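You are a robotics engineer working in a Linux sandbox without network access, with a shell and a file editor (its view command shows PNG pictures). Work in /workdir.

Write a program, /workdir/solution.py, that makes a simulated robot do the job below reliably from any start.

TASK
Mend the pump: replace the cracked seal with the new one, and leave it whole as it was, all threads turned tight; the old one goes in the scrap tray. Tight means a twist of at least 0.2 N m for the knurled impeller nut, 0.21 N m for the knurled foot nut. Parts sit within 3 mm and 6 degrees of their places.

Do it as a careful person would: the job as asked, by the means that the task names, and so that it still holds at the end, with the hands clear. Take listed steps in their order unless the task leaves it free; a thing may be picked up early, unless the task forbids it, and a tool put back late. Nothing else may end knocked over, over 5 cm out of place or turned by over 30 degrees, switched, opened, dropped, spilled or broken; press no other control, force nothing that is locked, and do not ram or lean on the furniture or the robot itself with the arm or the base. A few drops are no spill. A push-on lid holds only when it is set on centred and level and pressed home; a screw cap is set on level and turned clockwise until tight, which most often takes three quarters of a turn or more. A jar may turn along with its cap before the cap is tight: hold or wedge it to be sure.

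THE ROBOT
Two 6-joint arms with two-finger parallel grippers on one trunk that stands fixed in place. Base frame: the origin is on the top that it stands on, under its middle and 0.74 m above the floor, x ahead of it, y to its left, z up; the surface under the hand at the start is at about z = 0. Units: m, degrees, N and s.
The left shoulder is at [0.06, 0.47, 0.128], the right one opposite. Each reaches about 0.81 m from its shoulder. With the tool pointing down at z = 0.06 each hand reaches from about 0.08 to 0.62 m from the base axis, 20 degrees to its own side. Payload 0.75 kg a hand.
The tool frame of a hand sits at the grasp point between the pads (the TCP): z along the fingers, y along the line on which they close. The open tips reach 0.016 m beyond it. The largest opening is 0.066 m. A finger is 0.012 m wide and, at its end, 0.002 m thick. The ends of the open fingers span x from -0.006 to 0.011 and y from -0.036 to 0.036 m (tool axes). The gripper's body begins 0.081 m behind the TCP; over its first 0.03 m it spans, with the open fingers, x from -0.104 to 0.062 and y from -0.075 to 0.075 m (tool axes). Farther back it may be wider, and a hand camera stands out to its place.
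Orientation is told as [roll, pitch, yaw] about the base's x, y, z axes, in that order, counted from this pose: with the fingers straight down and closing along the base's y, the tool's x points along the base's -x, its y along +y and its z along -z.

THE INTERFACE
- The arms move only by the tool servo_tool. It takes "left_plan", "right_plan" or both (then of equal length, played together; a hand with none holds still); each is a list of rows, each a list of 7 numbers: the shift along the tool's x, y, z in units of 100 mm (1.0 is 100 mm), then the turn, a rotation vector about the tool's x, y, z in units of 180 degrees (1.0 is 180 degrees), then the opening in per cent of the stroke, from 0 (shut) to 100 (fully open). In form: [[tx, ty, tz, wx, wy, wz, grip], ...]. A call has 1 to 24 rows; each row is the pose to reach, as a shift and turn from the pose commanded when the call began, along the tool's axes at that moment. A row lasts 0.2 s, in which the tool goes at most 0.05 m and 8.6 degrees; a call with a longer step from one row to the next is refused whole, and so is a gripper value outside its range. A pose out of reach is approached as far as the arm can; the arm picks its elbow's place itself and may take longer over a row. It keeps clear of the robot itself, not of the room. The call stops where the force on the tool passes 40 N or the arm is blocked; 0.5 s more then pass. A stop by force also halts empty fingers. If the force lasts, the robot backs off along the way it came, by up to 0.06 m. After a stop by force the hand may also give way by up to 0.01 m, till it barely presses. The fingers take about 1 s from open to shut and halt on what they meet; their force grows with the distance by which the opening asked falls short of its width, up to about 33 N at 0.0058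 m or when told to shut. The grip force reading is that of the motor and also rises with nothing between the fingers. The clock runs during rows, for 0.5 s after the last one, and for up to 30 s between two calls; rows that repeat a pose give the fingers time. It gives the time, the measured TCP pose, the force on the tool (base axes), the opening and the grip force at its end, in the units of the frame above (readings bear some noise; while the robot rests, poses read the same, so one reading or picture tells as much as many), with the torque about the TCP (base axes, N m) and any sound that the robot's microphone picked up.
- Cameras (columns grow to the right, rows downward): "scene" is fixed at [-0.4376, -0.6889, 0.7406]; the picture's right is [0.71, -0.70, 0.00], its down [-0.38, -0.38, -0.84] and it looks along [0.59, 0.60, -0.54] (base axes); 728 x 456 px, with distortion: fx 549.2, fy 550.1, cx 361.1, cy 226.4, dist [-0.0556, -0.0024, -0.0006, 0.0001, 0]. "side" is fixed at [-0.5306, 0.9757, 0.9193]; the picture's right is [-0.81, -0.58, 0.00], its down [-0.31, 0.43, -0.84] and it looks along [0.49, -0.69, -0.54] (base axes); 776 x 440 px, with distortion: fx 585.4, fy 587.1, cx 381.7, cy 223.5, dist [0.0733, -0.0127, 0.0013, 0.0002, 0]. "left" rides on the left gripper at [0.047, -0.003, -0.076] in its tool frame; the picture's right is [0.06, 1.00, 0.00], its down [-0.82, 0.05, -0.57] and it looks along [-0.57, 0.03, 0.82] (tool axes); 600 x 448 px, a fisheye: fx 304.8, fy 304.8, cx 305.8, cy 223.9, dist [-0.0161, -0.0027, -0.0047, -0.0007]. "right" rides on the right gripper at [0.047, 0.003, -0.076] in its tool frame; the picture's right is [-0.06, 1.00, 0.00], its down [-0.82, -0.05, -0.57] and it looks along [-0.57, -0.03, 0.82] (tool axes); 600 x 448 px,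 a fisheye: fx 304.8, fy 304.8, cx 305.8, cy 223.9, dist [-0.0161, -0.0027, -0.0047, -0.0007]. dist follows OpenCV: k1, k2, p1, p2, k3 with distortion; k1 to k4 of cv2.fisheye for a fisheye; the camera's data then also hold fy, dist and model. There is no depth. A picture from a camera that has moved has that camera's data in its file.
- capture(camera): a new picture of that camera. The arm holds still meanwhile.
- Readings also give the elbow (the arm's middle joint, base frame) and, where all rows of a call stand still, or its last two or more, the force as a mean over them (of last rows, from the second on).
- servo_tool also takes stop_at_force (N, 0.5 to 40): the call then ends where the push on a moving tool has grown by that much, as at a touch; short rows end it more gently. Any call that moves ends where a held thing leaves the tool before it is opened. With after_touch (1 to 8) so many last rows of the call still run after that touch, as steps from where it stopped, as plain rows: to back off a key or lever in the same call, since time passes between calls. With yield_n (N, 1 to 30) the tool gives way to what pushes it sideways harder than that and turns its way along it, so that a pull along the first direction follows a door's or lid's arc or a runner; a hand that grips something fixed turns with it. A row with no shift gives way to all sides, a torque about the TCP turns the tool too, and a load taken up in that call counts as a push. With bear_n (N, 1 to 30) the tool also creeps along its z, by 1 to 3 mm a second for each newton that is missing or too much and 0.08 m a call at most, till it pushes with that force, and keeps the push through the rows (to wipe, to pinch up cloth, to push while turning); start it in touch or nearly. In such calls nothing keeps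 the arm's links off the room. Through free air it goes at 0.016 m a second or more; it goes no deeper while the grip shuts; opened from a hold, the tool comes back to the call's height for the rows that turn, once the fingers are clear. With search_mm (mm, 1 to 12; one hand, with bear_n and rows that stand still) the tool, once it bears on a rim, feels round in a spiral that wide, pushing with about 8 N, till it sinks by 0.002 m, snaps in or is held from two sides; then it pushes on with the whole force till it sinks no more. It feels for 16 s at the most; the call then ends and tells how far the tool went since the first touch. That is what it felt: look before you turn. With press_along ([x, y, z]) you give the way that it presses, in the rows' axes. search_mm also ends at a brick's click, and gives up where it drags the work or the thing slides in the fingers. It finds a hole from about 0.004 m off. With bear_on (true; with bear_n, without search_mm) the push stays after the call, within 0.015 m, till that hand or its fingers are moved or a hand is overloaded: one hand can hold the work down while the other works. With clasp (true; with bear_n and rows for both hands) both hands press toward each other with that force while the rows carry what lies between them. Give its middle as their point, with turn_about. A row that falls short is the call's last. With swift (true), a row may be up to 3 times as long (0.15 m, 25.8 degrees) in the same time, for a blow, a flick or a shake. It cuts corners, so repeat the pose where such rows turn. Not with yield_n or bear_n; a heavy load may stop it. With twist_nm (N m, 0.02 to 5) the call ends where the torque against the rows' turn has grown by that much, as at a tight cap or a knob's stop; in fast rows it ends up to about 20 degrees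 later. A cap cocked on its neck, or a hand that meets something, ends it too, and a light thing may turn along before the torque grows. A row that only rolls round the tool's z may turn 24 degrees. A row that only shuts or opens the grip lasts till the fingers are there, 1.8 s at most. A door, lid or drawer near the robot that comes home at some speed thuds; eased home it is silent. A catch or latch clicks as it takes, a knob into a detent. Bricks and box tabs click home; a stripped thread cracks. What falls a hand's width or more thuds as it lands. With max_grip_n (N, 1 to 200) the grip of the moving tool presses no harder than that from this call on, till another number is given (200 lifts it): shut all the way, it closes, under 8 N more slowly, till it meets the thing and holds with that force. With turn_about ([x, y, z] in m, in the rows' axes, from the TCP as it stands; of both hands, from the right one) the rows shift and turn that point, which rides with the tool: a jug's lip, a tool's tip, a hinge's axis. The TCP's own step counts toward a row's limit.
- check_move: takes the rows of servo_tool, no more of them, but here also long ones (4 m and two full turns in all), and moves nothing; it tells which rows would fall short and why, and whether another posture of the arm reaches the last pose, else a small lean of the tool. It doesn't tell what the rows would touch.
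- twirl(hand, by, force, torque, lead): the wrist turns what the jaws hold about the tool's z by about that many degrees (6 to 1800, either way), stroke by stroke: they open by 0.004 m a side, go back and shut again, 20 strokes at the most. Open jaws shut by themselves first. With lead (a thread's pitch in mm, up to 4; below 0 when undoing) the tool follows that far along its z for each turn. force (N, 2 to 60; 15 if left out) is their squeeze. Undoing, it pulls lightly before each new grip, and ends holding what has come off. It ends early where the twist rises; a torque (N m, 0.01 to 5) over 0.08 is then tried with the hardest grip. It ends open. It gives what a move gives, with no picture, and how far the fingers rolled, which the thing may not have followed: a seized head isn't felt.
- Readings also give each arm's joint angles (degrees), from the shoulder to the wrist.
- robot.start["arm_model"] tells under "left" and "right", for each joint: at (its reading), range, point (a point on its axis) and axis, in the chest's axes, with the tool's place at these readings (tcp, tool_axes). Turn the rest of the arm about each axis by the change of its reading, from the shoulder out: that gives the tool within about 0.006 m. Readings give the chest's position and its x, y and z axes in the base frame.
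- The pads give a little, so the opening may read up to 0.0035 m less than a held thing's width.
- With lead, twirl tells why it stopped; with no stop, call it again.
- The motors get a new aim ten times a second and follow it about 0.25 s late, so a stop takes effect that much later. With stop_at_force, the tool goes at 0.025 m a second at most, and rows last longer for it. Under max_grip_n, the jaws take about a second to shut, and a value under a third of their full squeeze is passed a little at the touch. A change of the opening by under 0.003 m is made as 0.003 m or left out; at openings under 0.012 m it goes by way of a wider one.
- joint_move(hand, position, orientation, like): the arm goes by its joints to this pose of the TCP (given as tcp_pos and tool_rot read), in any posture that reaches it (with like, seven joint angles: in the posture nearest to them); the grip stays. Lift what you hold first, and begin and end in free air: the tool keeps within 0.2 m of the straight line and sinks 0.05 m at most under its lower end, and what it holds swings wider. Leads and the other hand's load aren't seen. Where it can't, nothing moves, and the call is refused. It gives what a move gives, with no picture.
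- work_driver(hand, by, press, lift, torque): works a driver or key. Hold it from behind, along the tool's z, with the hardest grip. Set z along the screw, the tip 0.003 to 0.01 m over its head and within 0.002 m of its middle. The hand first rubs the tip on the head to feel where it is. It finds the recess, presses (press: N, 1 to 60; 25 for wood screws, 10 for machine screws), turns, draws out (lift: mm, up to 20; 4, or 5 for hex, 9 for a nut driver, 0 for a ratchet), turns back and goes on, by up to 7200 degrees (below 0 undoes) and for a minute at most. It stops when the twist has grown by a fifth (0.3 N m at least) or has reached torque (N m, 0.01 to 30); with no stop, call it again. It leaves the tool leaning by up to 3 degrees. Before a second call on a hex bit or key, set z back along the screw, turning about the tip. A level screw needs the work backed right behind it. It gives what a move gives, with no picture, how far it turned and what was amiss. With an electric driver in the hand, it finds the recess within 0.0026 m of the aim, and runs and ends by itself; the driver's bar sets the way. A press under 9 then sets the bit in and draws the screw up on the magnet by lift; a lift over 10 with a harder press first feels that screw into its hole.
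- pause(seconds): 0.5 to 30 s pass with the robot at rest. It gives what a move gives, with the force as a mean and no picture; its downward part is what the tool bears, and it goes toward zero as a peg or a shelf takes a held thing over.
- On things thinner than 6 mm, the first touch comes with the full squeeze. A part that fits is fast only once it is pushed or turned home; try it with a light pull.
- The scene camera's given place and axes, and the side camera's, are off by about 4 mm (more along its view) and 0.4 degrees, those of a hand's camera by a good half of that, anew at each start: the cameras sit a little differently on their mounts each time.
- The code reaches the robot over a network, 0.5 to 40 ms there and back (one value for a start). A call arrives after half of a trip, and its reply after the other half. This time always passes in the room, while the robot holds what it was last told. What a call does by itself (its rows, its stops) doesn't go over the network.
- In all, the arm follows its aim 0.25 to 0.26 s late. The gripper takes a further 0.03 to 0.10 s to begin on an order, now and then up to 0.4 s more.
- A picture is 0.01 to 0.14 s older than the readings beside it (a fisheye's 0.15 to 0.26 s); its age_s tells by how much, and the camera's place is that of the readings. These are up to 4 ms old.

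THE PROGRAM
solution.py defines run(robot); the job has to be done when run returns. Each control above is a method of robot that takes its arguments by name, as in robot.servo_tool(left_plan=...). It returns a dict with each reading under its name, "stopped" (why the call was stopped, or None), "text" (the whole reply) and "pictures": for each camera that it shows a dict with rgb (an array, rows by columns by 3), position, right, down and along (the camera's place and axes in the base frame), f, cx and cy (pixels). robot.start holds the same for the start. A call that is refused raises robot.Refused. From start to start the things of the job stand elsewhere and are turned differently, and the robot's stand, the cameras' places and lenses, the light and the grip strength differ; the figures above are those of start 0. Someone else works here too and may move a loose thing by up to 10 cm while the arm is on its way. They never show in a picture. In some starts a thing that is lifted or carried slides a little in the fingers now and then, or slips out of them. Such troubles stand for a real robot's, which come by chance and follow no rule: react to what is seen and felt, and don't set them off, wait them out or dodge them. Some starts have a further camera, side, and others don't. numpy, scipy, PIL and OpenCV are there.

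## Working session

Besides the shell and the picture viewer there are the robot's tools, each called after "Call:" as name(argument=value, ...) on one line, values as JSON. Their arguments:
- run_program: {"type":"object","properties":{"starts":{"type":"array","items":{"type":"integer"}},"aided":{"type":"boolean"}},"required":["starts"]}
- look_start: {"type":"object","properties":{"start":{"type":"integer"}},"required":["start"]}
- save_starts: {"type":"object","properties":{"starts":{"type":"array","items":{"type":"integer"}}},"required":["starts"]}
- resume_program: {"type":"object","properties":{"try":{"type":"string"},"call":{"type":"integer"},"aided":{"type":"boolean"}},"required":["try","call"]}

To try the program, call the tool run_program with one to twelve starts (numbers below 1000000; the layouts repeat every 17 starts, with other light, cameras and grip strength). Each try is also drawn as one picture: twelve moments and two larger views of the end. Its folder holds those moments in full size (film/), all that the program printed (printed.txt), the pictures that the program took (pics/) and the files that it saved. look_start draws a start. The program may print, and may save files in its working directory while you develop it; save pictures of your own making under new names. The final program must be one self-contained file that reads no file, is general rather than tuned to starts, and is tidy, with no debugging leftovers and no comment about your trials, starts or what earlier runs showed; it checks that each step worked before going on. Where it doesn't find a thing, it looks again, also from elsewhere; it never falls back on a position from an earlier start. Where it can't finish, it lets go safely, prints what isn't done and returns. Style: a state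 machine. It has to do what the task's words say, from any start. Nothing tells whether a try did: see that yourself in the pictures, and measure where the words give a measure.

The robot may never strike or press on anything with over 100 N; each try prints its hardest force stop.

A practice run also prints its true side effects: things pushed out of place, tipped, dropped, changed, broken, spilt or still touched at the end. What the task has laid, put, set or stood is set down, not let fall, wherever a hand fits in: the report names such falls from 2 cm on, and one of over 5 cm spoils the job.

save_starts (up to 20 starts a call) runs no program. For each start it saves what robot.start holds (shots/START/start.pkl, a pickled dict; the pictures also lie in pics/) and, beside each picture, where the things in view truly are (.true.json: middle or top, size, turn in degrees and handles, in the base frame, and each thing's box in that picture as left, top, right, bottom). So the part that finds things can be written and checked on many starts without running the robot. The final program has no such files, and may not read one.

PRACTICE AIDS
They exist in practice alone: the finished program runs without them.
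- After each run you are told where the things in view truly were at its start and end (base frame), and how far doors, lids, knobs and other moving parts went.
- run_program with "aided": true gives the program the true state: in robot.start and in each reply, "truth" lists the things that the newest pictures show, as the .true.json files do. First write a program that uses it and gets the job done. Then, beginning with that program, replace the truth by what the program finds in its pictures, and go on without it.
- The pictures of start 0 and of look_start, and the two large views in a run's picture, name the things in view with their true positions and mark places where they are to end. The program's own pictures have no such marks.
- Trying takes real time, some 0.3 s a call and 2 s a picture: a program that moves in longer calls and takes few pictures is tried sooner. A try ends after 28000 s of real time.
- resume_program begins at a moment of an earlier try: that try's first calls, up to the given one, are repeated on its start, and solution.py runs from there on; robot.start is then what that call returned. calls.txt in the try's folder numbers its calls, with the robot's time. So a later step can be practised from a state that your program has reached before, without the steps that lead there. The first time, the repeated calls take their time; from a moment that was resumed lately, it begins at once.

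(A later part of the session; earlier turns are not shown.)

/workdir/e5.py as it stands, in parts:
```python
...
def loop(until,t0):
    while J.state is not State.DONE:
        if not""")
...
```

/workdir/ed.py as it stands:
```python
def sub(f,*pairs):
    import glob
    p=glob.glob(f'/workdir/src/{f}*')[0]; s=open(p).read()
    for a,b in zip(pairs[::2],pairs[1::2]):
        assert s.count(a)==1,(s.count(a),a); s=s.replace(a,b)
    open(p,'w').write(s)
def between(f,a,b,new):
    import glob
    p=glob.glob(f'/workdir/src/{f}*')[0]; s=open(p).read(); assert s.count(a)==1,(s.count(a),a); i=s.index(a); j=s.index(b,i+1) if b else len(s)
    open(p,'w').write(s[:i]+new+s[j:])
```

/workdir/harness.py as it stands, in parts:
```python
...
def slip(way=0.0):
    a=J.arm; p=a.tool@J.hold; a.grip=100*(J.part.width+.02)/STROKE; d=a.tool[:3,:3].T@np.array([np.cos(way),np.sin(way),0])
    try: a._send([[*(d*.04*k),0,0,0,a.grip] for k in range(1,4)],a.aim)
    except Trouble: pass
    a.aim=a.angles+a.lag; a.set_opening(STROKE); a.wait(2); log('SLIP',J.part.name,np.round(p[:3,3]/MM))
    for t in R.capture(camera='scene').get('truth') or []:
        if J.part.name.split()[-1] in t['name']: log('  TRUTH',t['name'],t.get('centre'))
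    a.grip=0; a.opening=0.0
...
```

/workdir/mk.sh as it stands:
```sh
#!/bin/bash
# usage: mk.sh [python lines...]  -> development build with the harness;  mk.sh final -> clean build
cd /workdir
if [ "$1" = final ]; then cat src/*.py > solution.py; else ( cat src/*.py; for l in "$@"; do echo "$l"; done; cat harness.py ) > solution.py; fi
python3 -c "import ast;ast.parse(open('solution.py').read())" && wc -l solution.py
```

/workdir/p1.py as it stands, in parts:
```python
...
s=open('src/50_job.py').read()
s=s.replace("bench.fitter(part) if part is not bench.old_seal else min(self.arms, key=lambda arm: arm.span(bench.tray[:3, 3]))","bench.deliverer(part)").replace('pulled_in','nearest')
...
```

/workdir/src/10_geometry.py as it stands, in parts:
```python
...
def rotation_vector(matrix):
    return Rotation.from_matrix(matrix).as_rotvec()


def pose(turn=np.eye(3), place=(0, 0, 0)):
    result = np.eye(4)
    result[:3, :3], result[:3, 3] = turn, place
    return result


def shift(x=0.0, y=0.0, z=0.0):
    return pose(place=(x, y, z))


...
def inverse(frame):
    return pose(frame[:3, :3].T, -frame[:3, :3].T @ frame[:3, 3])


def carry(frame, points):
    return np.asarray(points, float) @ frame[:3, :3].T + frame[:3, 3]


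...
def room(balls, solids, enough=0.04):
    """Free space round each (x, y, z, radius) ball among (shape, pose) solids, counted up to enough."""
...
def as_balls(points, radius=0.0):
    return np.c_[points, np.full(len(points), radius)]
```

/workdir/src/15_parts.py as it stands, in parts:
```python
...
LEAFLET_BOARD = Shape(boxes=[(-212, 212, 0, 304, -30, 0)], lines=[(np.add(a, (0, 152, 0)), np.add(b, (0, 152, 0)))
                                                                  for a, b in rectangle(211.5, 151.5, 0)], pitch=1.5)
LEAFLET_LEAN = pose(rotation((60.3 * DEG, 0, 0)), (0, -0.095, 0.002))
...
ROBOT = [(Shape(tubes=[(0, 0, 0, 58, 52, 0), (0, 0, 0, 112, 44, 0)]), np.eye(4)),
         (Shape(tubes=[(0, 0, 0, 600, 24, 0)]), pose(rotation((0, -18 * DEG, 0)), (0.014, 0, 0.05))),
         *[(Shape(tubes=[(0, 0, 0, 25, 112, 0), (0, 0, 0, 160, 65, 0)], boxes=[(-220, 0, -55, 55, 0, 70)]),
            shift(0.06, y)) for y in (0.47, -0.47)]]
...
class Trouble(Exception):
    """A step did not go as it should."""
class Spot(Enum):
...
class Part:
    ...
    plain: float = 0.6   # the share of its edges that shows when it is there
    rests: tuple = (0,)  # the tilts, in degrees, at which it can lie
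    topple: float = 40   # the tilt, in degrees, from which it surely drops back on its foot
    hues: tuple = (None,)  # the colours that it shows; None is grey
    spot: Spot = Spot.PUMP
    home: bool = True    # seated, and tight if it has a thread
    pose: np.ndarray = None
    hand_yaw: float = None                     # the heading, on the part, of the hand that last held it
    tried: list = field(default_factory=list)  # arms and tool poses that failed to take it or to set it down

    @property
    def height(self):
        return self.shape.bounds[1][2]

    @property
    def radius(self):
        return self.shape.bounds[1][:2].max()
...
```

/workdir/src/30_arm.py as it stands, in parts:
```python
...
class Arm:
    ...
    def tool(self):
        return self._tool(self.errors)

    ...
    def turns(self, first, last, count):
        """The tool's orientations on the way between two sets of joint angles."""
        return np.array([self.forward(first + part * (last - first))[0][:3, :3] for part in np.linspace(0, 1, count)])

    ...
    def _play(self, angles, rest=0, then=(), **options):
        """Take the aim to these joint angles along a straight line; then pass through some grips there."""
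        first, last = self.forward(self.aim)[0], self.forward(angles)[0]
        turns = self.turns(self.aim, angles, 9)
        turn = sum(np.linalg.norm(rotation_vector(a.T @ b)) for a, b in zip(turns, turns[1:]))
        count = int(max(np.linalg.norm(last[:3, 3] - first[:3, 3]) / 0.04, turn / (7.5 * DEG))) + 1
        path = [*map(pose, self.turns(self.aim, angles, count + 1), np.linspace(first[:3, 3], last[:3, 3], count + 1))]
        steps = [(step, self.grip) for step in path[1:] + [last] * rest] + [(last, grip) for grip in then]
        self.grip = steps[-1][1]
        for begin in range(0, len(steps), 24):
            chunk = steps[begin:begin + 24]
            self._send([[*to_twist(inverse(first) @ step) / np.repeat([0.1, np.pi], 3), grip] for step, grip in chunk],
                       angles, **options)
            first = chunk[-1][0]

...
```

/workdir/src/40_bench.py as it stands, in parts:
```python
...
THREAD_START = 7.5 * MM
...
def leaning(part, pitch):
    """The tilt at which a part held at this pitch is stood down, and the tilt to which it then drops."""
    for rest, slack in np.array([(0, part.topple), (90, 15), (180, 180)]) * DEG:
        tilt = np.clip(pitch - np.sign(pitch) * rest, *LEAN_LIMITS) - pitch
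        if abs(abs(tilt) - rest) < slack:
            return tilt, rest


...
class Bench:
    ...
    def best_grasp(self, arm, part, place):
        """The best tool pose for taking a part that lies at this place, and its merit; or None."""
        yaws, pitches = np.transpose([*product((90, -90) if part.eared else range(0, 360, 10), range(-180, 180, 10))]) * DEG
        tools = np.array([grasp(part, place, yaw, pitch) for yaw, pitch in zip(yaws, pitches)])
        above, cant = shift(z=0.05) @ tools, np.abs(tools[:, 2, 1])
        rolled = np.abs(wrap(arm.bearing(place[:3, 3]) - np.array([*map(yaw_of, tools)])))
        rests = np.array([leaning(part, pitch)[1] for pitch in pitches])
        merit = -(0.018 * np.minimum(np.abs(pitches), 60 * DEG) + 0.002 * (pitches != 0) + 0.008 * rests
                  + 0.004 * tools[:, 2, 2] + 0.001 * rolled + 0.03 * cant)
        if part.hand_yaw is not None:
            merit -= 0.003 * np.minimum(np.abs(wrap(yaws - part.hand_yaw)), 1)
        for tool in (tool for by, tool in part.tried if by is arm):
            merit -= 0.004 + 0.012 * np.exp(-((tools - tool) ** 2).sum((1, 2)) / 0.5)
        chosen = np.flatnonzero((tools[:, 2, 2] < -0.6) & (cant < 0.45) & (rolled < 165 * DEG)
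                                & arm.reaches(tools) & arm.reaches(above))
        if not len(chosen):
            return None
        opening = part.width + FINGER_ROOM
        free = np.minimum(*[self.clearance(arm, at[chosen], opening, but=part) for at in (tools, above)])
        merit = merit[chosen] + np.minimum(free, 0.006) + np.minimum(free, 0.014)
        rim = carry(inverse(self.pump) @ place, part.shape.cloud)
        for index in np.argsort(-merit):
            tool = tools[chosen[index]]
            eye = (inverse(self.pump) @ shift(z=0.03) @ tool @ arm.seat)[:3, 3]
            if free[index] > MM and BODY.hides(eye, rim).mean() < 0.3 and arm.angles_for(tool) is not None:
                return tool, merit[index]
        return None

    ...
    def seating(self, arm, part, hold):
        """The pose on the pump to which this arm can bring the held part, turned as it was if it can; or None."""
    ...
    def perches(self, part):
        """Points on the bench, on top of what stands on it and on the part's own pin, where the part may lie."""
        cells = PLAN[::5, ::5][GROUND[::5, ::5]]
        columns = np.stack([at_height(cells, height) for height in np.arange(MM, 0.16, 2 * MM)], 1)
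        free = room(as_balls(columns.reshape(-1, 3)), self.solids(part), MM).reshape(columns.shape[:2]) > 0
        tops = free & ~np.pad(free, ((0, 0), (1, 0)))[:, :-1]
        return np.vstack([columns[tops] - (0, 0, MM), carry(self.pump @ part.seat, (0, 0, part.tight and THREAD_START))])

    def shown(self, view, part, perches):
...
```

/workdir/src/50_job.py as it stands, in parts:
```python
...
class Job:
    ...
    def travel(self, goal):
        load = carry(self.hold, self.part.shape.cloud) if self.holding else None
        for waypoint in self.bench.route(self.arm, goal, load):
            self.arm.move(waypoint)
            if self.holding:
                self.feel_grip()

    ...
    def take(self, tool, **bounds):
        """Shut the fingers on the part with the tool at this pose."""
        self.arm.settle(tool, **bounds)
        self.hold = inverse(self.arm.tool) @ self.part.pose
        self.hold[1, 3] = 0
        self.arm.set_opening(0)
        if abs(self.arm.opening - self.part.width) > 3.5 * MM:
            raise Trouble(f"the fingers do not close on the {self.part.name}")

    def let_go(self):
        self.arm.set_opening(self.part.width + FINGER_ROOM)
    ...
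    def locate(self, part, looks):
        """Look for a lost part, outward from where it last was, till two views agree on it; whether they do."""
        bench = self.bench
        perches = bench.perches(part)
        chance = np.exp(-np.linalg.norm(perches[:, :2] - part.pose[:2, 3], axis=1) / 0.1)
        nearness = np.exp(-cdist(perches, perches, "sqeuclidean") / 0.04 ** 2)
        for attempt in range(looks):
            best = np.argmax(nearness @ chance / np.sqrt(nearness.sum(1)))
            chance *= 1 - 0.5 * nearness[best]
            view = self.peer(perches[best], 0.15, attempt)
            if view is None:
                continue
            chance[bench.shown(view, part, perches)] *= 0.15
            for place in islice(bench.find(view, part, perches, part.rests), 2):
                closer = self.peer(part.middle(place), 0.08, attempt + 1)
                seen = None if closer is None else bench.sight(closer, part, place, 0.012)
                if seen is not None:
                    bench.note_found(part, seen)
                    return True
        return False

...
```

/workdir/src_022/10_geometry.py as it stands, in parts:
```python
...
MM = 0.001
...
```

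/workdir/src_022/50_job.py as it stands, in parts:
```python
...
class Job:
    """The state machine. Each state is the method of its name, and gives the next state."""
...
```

```bash
cd /workdir && cat > e.py <<'E'
from ed import *
sub('40','''        rests = np.array([leaning(part, pitch)[1] for pitch in pitches])
''','''        tilts, rests = np.abs([leaning(part, pitch) for pitch in pitches]).T
''','''                  + 0.004 * tools[:, 2, 2] + 0.001 * rolled + 0.03 * cant)
''','''                  + 0.015 * np.abs(tilts - rests) + 0.004 * tools[:, 2, 2] + 0.001 * rolled + 0.03 * cant)
''')
E
python3 e.py; for s in 1 2; do timeout 500 python3 t6.py "[('020_start48',437)]" $s & done; wait
cat > x3.py <<'E'
B=J.bench; t0=time.time()
ff=Job.fit; todo={'new seal':0.0,'impeller nut':2.0,'spacer':4.0}
def fit(s):
    if s.part.name in todo:
        seat=s.bench.seating(s.arm,s.part,s.hold)
        s.travel(shift(.0,.06,s.part.entry+.06)@seat@inverse(s.hold))
        slip(todo.pop(s.part.name)); s.part.pose=s.arm.tool@s.hold; s.part.spot=Spot.UNKNOWN; s.arm.grip=100.0
        raise Trouble('slipped')
    return ff(s)
Job.fit=fit
loop(lambda J: J.part is not None and J.part.name=='strainer',t0)
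E
./mk.sh "RESUME=('020_start48',437)" "EXP='x3.py'"
```

```text
48 foot nut 70 at [243. 133.] |l -20>-0 t90 [274 478] |l -50>36 t4 [280 481] 1s
48 impeller nut 180 at [249. 139.] |l -40>36 t104 [221 537] |l -50>36 t4 [180 340] 1s
48 impeller nut 180 at [251. 121.] |l -40>36 t104 [221 537] |l -50>36 t4 [180 340] 1s
48 new seal 90 at [104.  -5.] |r -40>-40 t90 [347 -91] |l 20>-45 t25 [317  28] 1s
48 foot nut 180 at [ 11. 198.] |l -40>36 t104 [279 503] |l 40>-45 t5 [279 481] 0s
48 spacer 90 at [255. -50.] NOGRASP 0s
48 new seal 180 at [53. 87.] |l -50>36 t94 [221 537] |l 10>-45 t35 [308  37] 1s
48 spacer 90 at [289. 231.] |l -30>36 t24 [250 133] 0s
48 spacer 90 at [ 36. 192.] |l -40>36 t14 [250 132] 0s
48 impeller nut 180 at [ 42. 181.] |l 40>-45 t95 [221 537] |l -50>36 t4 [180 340] 1s
48 spacer 90 at [256. -43.] |l -30>-30 t90 [225 526] |l -50>36 t4 [250 140] 1s
48 foot nut 180 at [177. -31.] |l 0>-0 t180 [280 490] |l 40>-45 t95 [279 504] |l 40>-45 t5 [279 481] 1s
1963 solution.py
```

Call:
resume_program(try="runs/020_start48", call=437, aided=true)

```text
start 48: the program ran to its end; ended at 907 s after 213 calls; force stops 0; side effects: none; picture: runs/024_start48/film.png
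truly, at the start (base frame, m): new seal middle [0.048, 0.132, 0.007], turned -8.0 degrees; suction plate middle [0.145, 0.1, 0.134], turned -90.0 degrees; strainer basket middle [0.145, 0.1, 0.15], turned -90.0 degrees; stud spacer middle [0.145, 0.166, 0.137], turned -90.0 degrees; stud spacer middle [0.145, 0.034, 0.137], turned -90.0 degrees; knurled foot nut middle [0.145, 0.166, 0.161], turned -90.0 degrees; knurled foot nut middle [0.145, 0.034, 0.161], turned -90.0 degrees; scrap tray top [0.22, -0.16, 0.008], turned -90.0 degrees; drainage pump leaflet middle [0.408, 0.295, 0.133], turned -96.0 degrees; scrap tray middle [0.22, -0.16, 0.022], turned -90.0 degrees
truly, at the end (base frame, m): new seal middle [0.045, 0.043, 0.007], turned 155.0 degrees; open impeller middle [0.245, 0.395, 0.012], turned -35.0 degrees; suction plate middle [0.069, 0.273, 0.01], turned -146.0 degrees; strainer basket middle [0.209, 0.266, 0.02], turned 38.0 degrees; stud spacer middle [0.109, -0.06, 0.007], turned -71.0 degrees; stud spacer middle [0.26, 0.198, 0.007], turned -93.0 degrees; knurled foot nut middle [0.272, 0.487, 0.013], turned -71.0 degrees; knurled foot nut middle [-0.018, 0.191, 0.013], turned 153.0 degrees; cracked seal middle [0.22, -0.159, 0.015], turned 52.0 degrees; scrap tray top [0.22, -0.16, 0.008], turned -90.0 degrees; drainage pump leaflet middle [0.408, 0.295, 0.133], turned -96.0 degrees
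fit: slipped
fetch: no hand gets at the new seal
fetch: the new seal is not where it was
fetch: no hand gets at the new seal
fetch: no hand gets at the new seal
fetch: the new seal is not where it was
search: row 8 steps farther than a row can; nothing moved
fetch: no hand gets at the new seal
fetch: no hand gets at the new seal
UNDONE 9 troubles 9 t 907 real 236
```

```bash
cd /workdir && cut -c1-170 runs/024_start48/log.txt | head -150
```

```text
 437      0 == FETCH new seal [0s]
 445    620   look left [ 38. 128.  74.] rolled 82 tilt 20
 445    620     fit ['SEAL'] sup 0.94/0.93 n 122 2.1 -2.4 1.5 -0.0 -0.2 0.0
 448    623   look left [ 41. 131.  43.] rolled 79 tilt 20
 448    623     fit ['SEAL'] sup 0.90/0.87 n 121 -0.2 0.2 -1.0 -0.0 -0.1 0.0
 454    629     settle -0.9 -0.7 1.5 0.1 -0.4 0.0
 455    631     shut w 28.4 z 22.8 grip 32.9 [-1.2 -3.  -0.2]
 456    632     push 0.2 1.4 -0.2 0.4 0.0 -0.2 z 47.5 F [ 1.4  0.3 -8. ]
 456    632 == PARK new seal [15s]
 461    639   look left [327.  13.  70.] rolled 55 tilt 20
 461    639     fit ['SEAL'] sup 0.78/0.75 n 106 -1.7 -0.0 0.4 -0.0 -0.2 0.0
 461    639     fit ['SEAL'] sup 0.84/0.81 n 103 -2.1 -0.1 0.7 0.4 -5.6 0.0
 461    639     hold [-2.4 -0.  22.5] tilt 20.6
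 462    641     settle -1.0 -0.4 1.1 -0.1 0.2 0.1
 463    642     push -0.3 0.6 -0.4 0.3 -0.0 -0.1 z 27.4 F [-0.6 -0.4  3.2]
 464    643     push -0.4 -0.3 -0.8 -0.2 0.1 -0.2 z 24.7 F [-0.3 -1.8  3.5]
 465    644     push 1.3 0.4 0.8 0.1 -0.1 0.1 z 24.2 F [-2.2  6.   1. ]
 466    645     push 1.3 0.3 1.5 -0.2 -0.3 0.1 z 22.6 F [  7.2 -15.9   9.9]
 467    646     push 1.3 0.1 3.8 -0.2 -0.2 -0.1 z 22.7 F [-2.6  6.2  5. ]
 468    646     push 1.3 0.1 5.9 -0.4 -0.2 -0.2 z 22.6 F [  6.7 -14.3  12.5]
 470    649     push -1.1 1.4 -4.3 0.3 0.3 -0.5 z 60.9 F [-0.1  0.8 -6.8]
 472    650   look left [329.  17.  62.] rolled 56 tilt 20
 472    650     fit ['SEAL'] sup 0.91/0.87 n 122 1.6 -1.0 3.1 0.2 -0.0 -0.0
 472    650 == FETCH new seal [32s]
 476    653   look left [331.  19.  65.] rolled 57 tilt 10
 476    653     fit ['SEAL'] sup 0.90/0.87 n 124 -0.1 0.2 -0.0 -0.1 0.0 0.0
 479    656   look left [330.  16.  47.] rolled 56 tilt 10
 479    656     fit ['SEAL'] sup 0.85/0.85 n 124 0.0 -0.1 0.1 -0.3 0.1 0.0
 485    662     settle 1.7 -0.5 -1.6 0.0 0.1 -0.3
 486    664     shut w 26.7 z 20.2 grip 32.7 [-1.1  1.6  0.1]
 487    665     push -1.6 -1.2 -1.1 0.1 -0.0 0.2 z 44.2 F [-0.5  0.8 -7.1]
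 487    665 == FIT new seal [43s]
 490    669    !! servo_tool heard: thud
 492    673 SLIP new seal [140. 157. 207.]
 493    673   TRUTH new seal [0.045, 0.043, 0.007]
 493    673   TRUTH cracked seal [0.22, -0.159, 0.015]
 493    673 PRINT fit: slipped
 493    673 == RECOVER new seal [49s]
 495    675     push 0.1 0.1 0.9 -0.2 -0.1 -0.3 z 258.0 F [-3.1  9.2 -6.8]
 495    675 == SEARCH new seal [50s]
 499    679   look left [145. 206. 156.] rolled 1 tilt 0
 499    679     find new seal 499 [317. 221.  56.] 90 0.89 0.48
 503    690   look left [332. 230. 178.] rolled 94 tilt 0
 503    690     fit ['SEAL'] sup 0.39/0.33 n 64 15.0 0.2 -0.8 0.0 -0.0 -15.5
 503    690     fit ['SEAL'] sup 0.70/0.48 n 67 12.7 0.6 -0.7 -13.1 4.5 -27.2
 503    690 == FETCH new seal [67s]
 503    690 PRINT fetch: no hand gets at the new seal
 503    690 == RECOVER new seal [67s]
 505    693     push -0.5 0.2 -1.8 0.2 0.4 -0.2 z 206.8 F [-0.5  0.7 -6.8]
 505    693 == SEARCH new seal [68s]
 509    698   look left [302. 244. 190.] rolled 1 tilt 0
 509    698     find new seal 509 [209. 148.  16.] 80 0.88 0.43
 513    709   look left [225. 156. 175.] rolled 94 tilt 0
 513    709     fit ['SEAL'] sup 0.83/0.35 n 115 0.8 -11.8 0.7 0.0 0.6 -0.2
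 513    709     fit ['SEAL'] sup 0.78/0.13 n 111 0.8 -10.8 0.6 0.1 2.0 -0.2
 513    709     find new seal 509 [343. 406.  47.] 90 0.64 0.56
 517    714   look left [343. 421. 168.] rolled 94 tilt 1
 517    714     fit ['SEAL'] sup 0.83/0.35 n 112 4.6 9.0 -0.8 -0.2 -0.7 1.4
 517    714     fit ['SEAL'] sup 0.83/0.23 n 112 4.2 7.5 -1.2 -0.6 -1.8 1.4
 521    718   look left [354. 256. 224.] rolled 97 tilt 14
 521    718     find new seal 521 [343. 290.  80.] 90 0.51 0.45
 526    729   look left [337. 276. 200.] rolled -91 tilt 1
 526    729     fit ['SEAL'] sup 0.38/0.37 n 111 -3.2 4.0 0.3 0.1 -0.0 27.3
 526    729     fit ['SEAL'] sup 0.50/0.33 n 112 -3.4 3.8 0.3 7.2 -0.3 27.2
 526    729     find new seal 521 [350. 237.  93.] 90 0.51 0.35
 530    732   look left [339. 223. 213.] rolled -91 tilt 0
 530    732     fit ['SEAL'] sup 0.72/0.53 n 46 13.9 1.5 1.1 0.0 0.0 -6.1
 534    735   look left [358. 223. 235.] rolled -94 tilt 0
 534    735     find new seal 534 [376. 326. 127.] 90 0.90 0.54
 539    746   look left [391. 327. 247.] rolled 152 tilt 0
 539    746     fit ['SEAL'] sup 0.55/0.41 n 103 0.3 -3.9 1.5 0.0 0.1 16.7
 539    746     fit ['SEAL'] sup 0.60/0.51 n 108 -0.1 -4.1 2.0 0.8 5.6 19.8
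 539    746 == FETCH new seal [110s]
 544    755   look left [376. 326. 189.] rolled -30 tilt 23
 544    755     fit ['SEAL'] sup 0.59/0.55 n 111 7.1 17.0 4.1 -0.0 0.0 4.7
 544    755     fit ['SEAL'] sup 0.58/0.55 n 111 7.1 17.0 4.1 -0.0 0.2 4.7
 544    755 PRINT fetch: the new seal is not where it was
 544    755 == RECOVER new seal [116s]
 546    757     push -0.4 -1.2 -0.8 -0.3 0.2 -0.0 z 218.4 F [ 0.8 -0.6 -6.1]
 546    757 == SEARCH new seal [117s]
 550    762   look left [350. 339. 194.] rolled 1 tilt 0
 550    762     find new seal 550 [345. 410.  48.] 90 0.68 0.60
 554    770   look left [349. 422. 169.] rolled 93 tilt 0
 554    770     fit ['SEAL'] sup 0.83/0.22 n 112 2.9 4.2 -0.3 -0.1 -0.2 1.0
 554    770     fit ['SEAL'] sup 0.84/0.33 n 112 3.0 4.5 -0.5 -0.1 -0.4 0.9
 554    770     find new seal 550 [313. 222.  55.] 90 0.63 0.57
 558    774   look left [326. 236. 173.] rolled 94 tilt 1
 558    774     fit ['SEAL'] sup 0.39/0.20 n 115 -4.4 -9.6 1.3 0.0 0.0 -0.1
 558    774     fit ['SEAL'] sup 0.80/0.18 n 116 -3.5 -5.5 0.1 1.3 9.6 -0.6
 562    778   look left [360. 354. 228.] rolled 98 tilt 16
 562    778     find new seal 562 [343. 232.  93.] 90 0.75 0.43
 566    787   look left [334. 218. 212.] rolled -92 tilt 1
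 566    787     fit ['SEAL'] sup 0.58/0.56 n 73 16.9 3.4 1.8 -0.0 -0.0 -12.1
 566    787     fit ['SEAL'] sup 0.75/0.59 n 59 18.0 1.6 1.1 -1.3 -5.5 -12.1
 566    787 == FETCH new seal [141s]
 566    787 PRINT fetch: no hand gets at the new seal
 566    787 == RECOVER new seal [141s]
 568    789     push 0.7 -1.6 0.5 -0.1 -0.1 -0.1 z 242.3 F [-7.5  7.1 -6.1]
 568    789 == SEARCH new seal [143s]
 572    794   look left [351. 245. 232.] rolled 1 tilt 0
 572    794     find new seal 572 [315. 213.  55.] 90 0.88 0.61
 576    802   look left [327. 224. 175.] rolled 93 tilt 1
 576    802     fit ['SEAL'] sup 0.67/0.65 n 58 13.1 0.6 -0.9 0.0 0.0 -15.1
 576    802 == FETCH new seal [153s]
 576    802 PRINT fetch: no hand gets at the new seal
 576    802 == RECOVER new seal [153s]
 578    804     push -0.8 -0.5 -1.1 0.1 -0.0 -0.1 z 203.5 F [-0.4 -0.4 -7.1]
 578    804 == SEARCH new seal [154s]
 582    810   look left [304. 246. 189.] rolled 1 tilt 0
 582    810     find new seal 582 [346. 299.  86.] 90 0.41 0.32
 586    819   look left [355. 312. 208.] rolled 94 tilt 0
 586    819     fit ['SEAL'] sup 0.42/0.36 n 106 -0.4 -2.6 -1.3 0.0 -0.0 -22.4
 586    819     fit ['SEAL'] sup 0.46/0.41 n 107 -0.7 -3.1 -0.2 -9.0 1.7 -24.5
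 586    819     find new seal 582 [321. 225.  56.] 90 0.39 0.36
 590    823   look left [332. 236. 174.] rolled 93 tilt 0
 590    823     fit ['SEAL'] sup 0.42/0.39 n 73 7.2 -4.2 -0.0 -0.0 0.0 -17.4
 590    823     fit ['SEAL'] sup 0.41/0.38 n 69 8.7 -4.0 -0.6 -0.5 0.2 -9.6
 594    826   look left [351. 263. 227.] rolled 98 tilt 16
 594    826     find new seal 594 [332. 226.  98.] 90 0.63 0.44
 598    835   look left [322. 213. 178.] rolled -92 tilt 0
 598    835     fit ['SEAL'] sup 0.41/0.35 n 115 2.7 -16.5 -2.1 -0.0 -0.1 -6.6
 598    835     fit ['SEAL'] sup 0.69/0.24 n 116 1.6 -17.5 -0.3 -1.4 -10.5 -0.7
 598    835     find new seal 594 [322. 205.  60.] 90 0.64 0.59
 602    839   look left [308. 193. 141.] rolled -92 tilt 0
 602    839     fit ['SEAL'] sup 0.48/0.42 n 115 -8.2 -10.4 -1.5 -0.1 -0.2 -4.3
 602    839     fit ['SEAL'] sup 0.63/0.46 n 115 -8.2 -10.3 -1.4 -1.6 -3.4 -1.9
 602    839 == FETCH new seal [183s]
 606    844   look left [305. 200. 113.] rolled -100 tilt 50
 606    844     fit ['SEAL'] sup 0.47/0.45 n 118 -5.7 9.2 -2.1 0.0 0.1 9.8
 606    844     fit ['SEAL'] sup 0.48/0.45 n 119 -5.6 9.2 -2.3 0.2 0.5 10.3
 606    844 PRINT fetch: the new seal is not where it was
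 606    844 == RECOVER new seal [187s]
 608    847     push -0.3 -0.3 -0.5 0.3 0.2 -0.4 z 143.2 F [ 1.3  0.7 -7. ]
 608    847 == SEARCH new seal [188s]
 609    848 PRINT search: row 8 steps farther than a row can; nothing moved
 609    848 == RECOVER new seal [189s]
 611    850     push -1.3 -0.8 -1.9 -0.0 0.3 -0.4 z 170.8 F [ 1.5  1.1 -6.5]
 611    850 == SEARCH new seal [190s]
 615    855   look left [278. 220. 155.] rolled 2 tilt 1
 615    855     find new seal 615 [314. 224.  55.] 90 0.78 0.47
 619    864   look left [327. 234. 175.] rolled 94 tilt 0
 619    864     fit ['SEAL'] sup 0.46/0.39 n 63 16.3 -1.7 -0.6 0.0 -0.0 -19.0
 619    864     fit ['SEAL'] sup 0.66/0.37 n 68 14.1 -2.0 -0.6 -12.9 5.3 -21.3
 619    864     find new seal 615 [208. 138.  22.] 90 0.64 0.50
 623    868   look left [224. 145. 179.] rolled 94 tilt 0
 623    868     fit ['SEAL'] sup 0.43/0.28 n 116 1.8 6.0 0.2 0.0 0.0 3.4
 623    868     fit ['SEAL'] sup 0.55/0.34 n 116 2.1 3.4 0.3 0.3 4.8 0.8
 627    872   look left [349. 260. 229.] rolled 97 tilt 15
 627    872     find new seal 627 [345. 220. 103.] 90 0.89 0.64
 632    882   look left [336. 206. 185.] rolled -91 tilt 0
```

View /workdir/runs/024_start48/film.png

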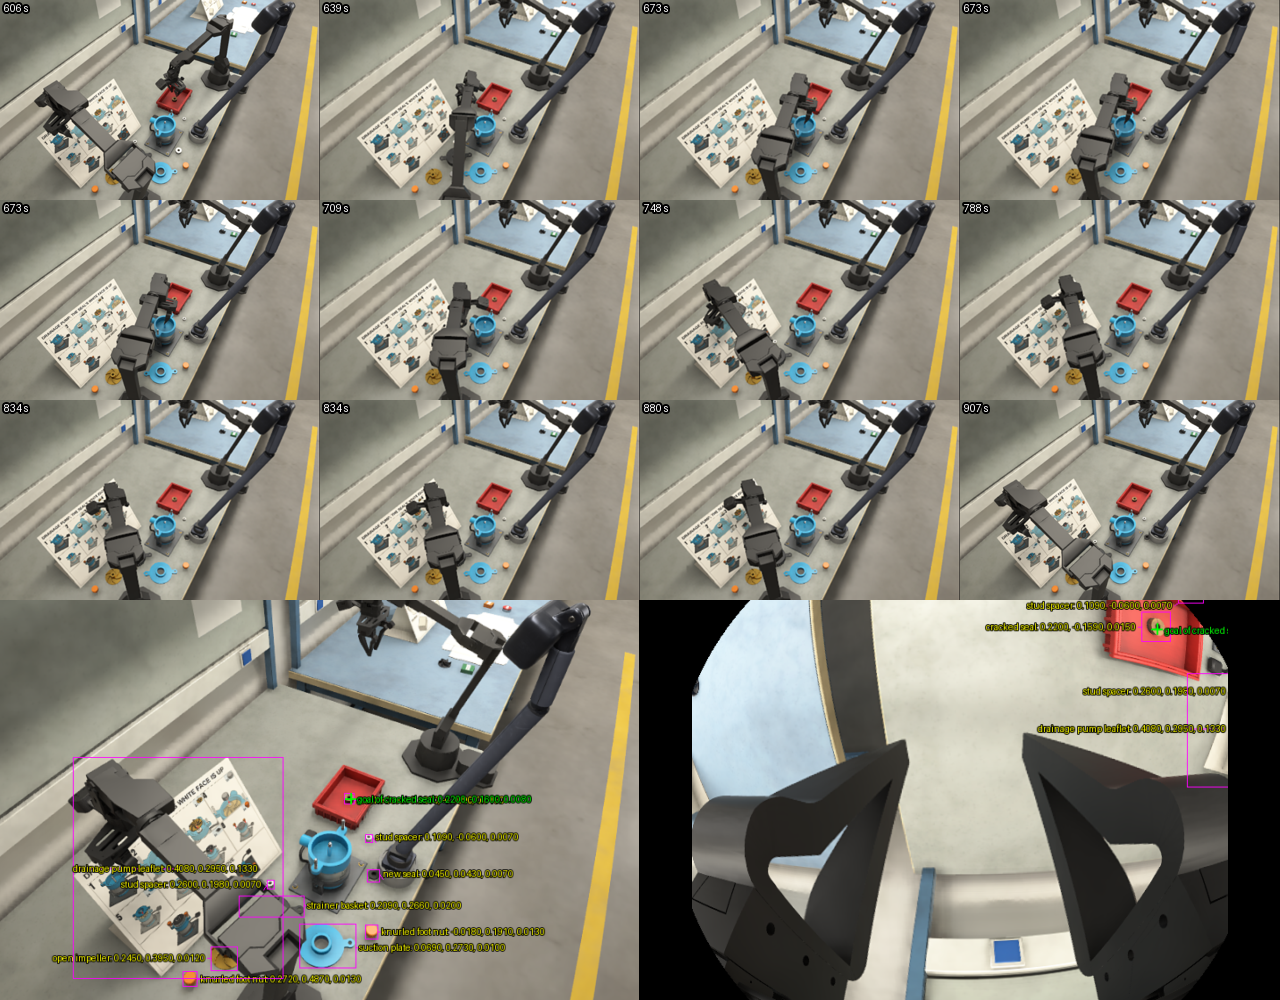

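```bash
cd /workdir && cat > e.py <<'E'
from ed import *
sub('40','''        tops = free & ~np.pad(free, ((0, 0), (1, 0)))[:, :-1]
        return np.vstack([columns[tops] - (0, 0, MM), carry(self.pump @ part.seat, (0, 0, part.tight and THREAD_START))])
''','''        tops = columns[free & ~np.pad(free, ((0, 0), (1, 0)))[:, :-1]] - (0, 0, MM)
        level = room(as_balls(tops), [(LEAFLET_BOARD, self.leaflet @ LEAFLET_LEAN), *ROBOT]) > 0.008
        return np.vstack([tops[level], carry(self.pump @ part.seat, (0, 0, part.tight and THREAD_START))])
''')
sub('15','''    tried: list''','''    sought: tuple = None                       # where it may lie since it was lost, and the chance of each place
    tried: list''')
sub('50','''        perches = bench.perches(part)
        chance = np.exp(-np.linalg.norm(perches[:, :2] - part.pose[:2, 3], axis=1) / 0.1)
''','''        if part.sought is None:
            perches = bench.perches(part)
            part.sought = perches, np.exp(-np.linalg.norm(perches[:, :2] - part.pose[:2, 3], axis=1) / 0.1)
        perches, chance = part.sought
''','''            raise Trouble(f"the fingers do not close on the {self.part.name}")
''','''            raise Trouble(f"the fingers do not close on the {self.part.name}")
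        self.part.sought = None
''')
sub('30','''        turn = sum(np.linalg.norm(rotation_vector(a.T @ b)) for a, b in zip(turns, turns[1:]))
''','''        turn = 8 * max(np.linalg.norm(rotation_vector(a.T @ b)) for a, b in zip(turns, turns[1:]))
''')
E
python3 e.py; cat > x3.py <<'E'
B=J.bench; t0=time.time()
ff=Job.fit; todo={'impeller nut':2.0,'spacer':4.0}
def fit(s):
    if s.part.name in todo:
        seat=s.bench.seating(s.arm,s.part,s.hold)
        s.travel(shift(.0,.06,s.part.entry+.06)@seat@inverse(s.hold))
        slip(todo.pop(s.part.name)); s.part.pose=s.arm.tool@s.hold; s.part.spot=Spot.UNKNOWN; s.arm.grip=100.0
        raise Trouble('slipped')
    return ff(s)
Job.fit=fit
loop(lambda J: J.part is not None and J.part.name=='strainer',t0)
E
cat runs/024_start48/calls.txt | sed -n '50,62p' | cut -c1-150; ls runs/024_start48/states | head; ./mk.sh "RESUME=('024_start48',495)" "EXP='x3.py'"
```

```text
50 64.4 s servo_tool
51 65.5 s pause
52 65.5 s capture
53 68.7 s servo_tool
54 69.7 s pause
55 69.7 s capture
56 72.5 s servo_tool
57 73.6 s pause
58 73.6 s capture
59 78.4 s servo_tool
60 79.4 s pause
61 79.5 s capture
62 82.4 s servo_tool
0437.pkl
0456.pkl
0472.pkl
0487.pkl
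0493.pkl
0495.pkl
0503.pkl
0505.pkl
0539.pkl
0544.pkl
1968 solution.py
```

Call:
resume_program(try="runs/024_start48", call=495, aided=true)

```text
start 48: the program ran to its end; ended at 1083 s after 279 calls; force stops 23, the hardest at 91 N; side effects: none; picture: runs/025_start48/film.png
truly, at the start (base frame, m): new seal middle [0.048, 0.132, 0.007], turned -8.0 degrees; suction plate middle [0.145, 0.1, 0.134], turned -90.0 degrees; strainer basket middle [0.145, 0.1, 0.15], turned -90.0 degrees; stud spacer middle [0.145, 0.166, 0.137], turned -90.0 degrees; stud spacer middle [0.145, 0.034, 0.137], turned -90.0 degrees; knurled foot nut middle [0.145, 0.166, 0.161], turned -90.0 degrees; knurled foot nut middle [0.145, 0.034, 0.161], turned -90.0 degrees; scrap tray top [0.22, -0.16, 0.008], turned -90.0 degrees; drainage pump leaflet middle [0.408, 0.295, 0.133], turned -96.0 degrees; scrap tray middle [0.22, -0.16, 0.022], turned -90.0 degrees
truly, at the end (base frame, m): new seal middle [0.207, 0.534, 0.014], turned -8.0 degrees; open impeller middle [0.245, 0.395, 0.012], turned -35.0 degrees; suction plate middle [0.069, 0.273, 0.01], turned -146.0 degrees; strainer basket middle [0.209, 0.266, 0.02], turned 38.0 degrees; stud spacer middle [0.109, -0.06, 0.007], turned -71.0 degrees; stud spacer middle [0.26, 0.198, 0.007], turned -93.0 degrees; knurled foot nut middle [0.272, 0.487, 0.013], turned -71.0 degrees; knurled foot nut middle [-0.018, 0.191, 0.013], turned 153.0 degrees; cracked seal middle [0.22, -0.159, 0.015], turned 52.0 degrees; scrap tray top [0.22, -0.16, 0.008], turned -90.0 degrees
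fetch: the fingers do not close on the new seal
fetch: the new seal is not where it was
fetch: the fingers do not close on the new seal
fetch: no hand gets at the new seal
fetch: no hand gets at the new seal
search: the new seal is nowhere to be seen
withdraw: stopped in row 3 (left hand): the force on the tool passed its limit at 49 N (the readings are from after the stop); the commanded pose is now the measured one
UNDONE 9 troubles 5 t 1084 real 318
```

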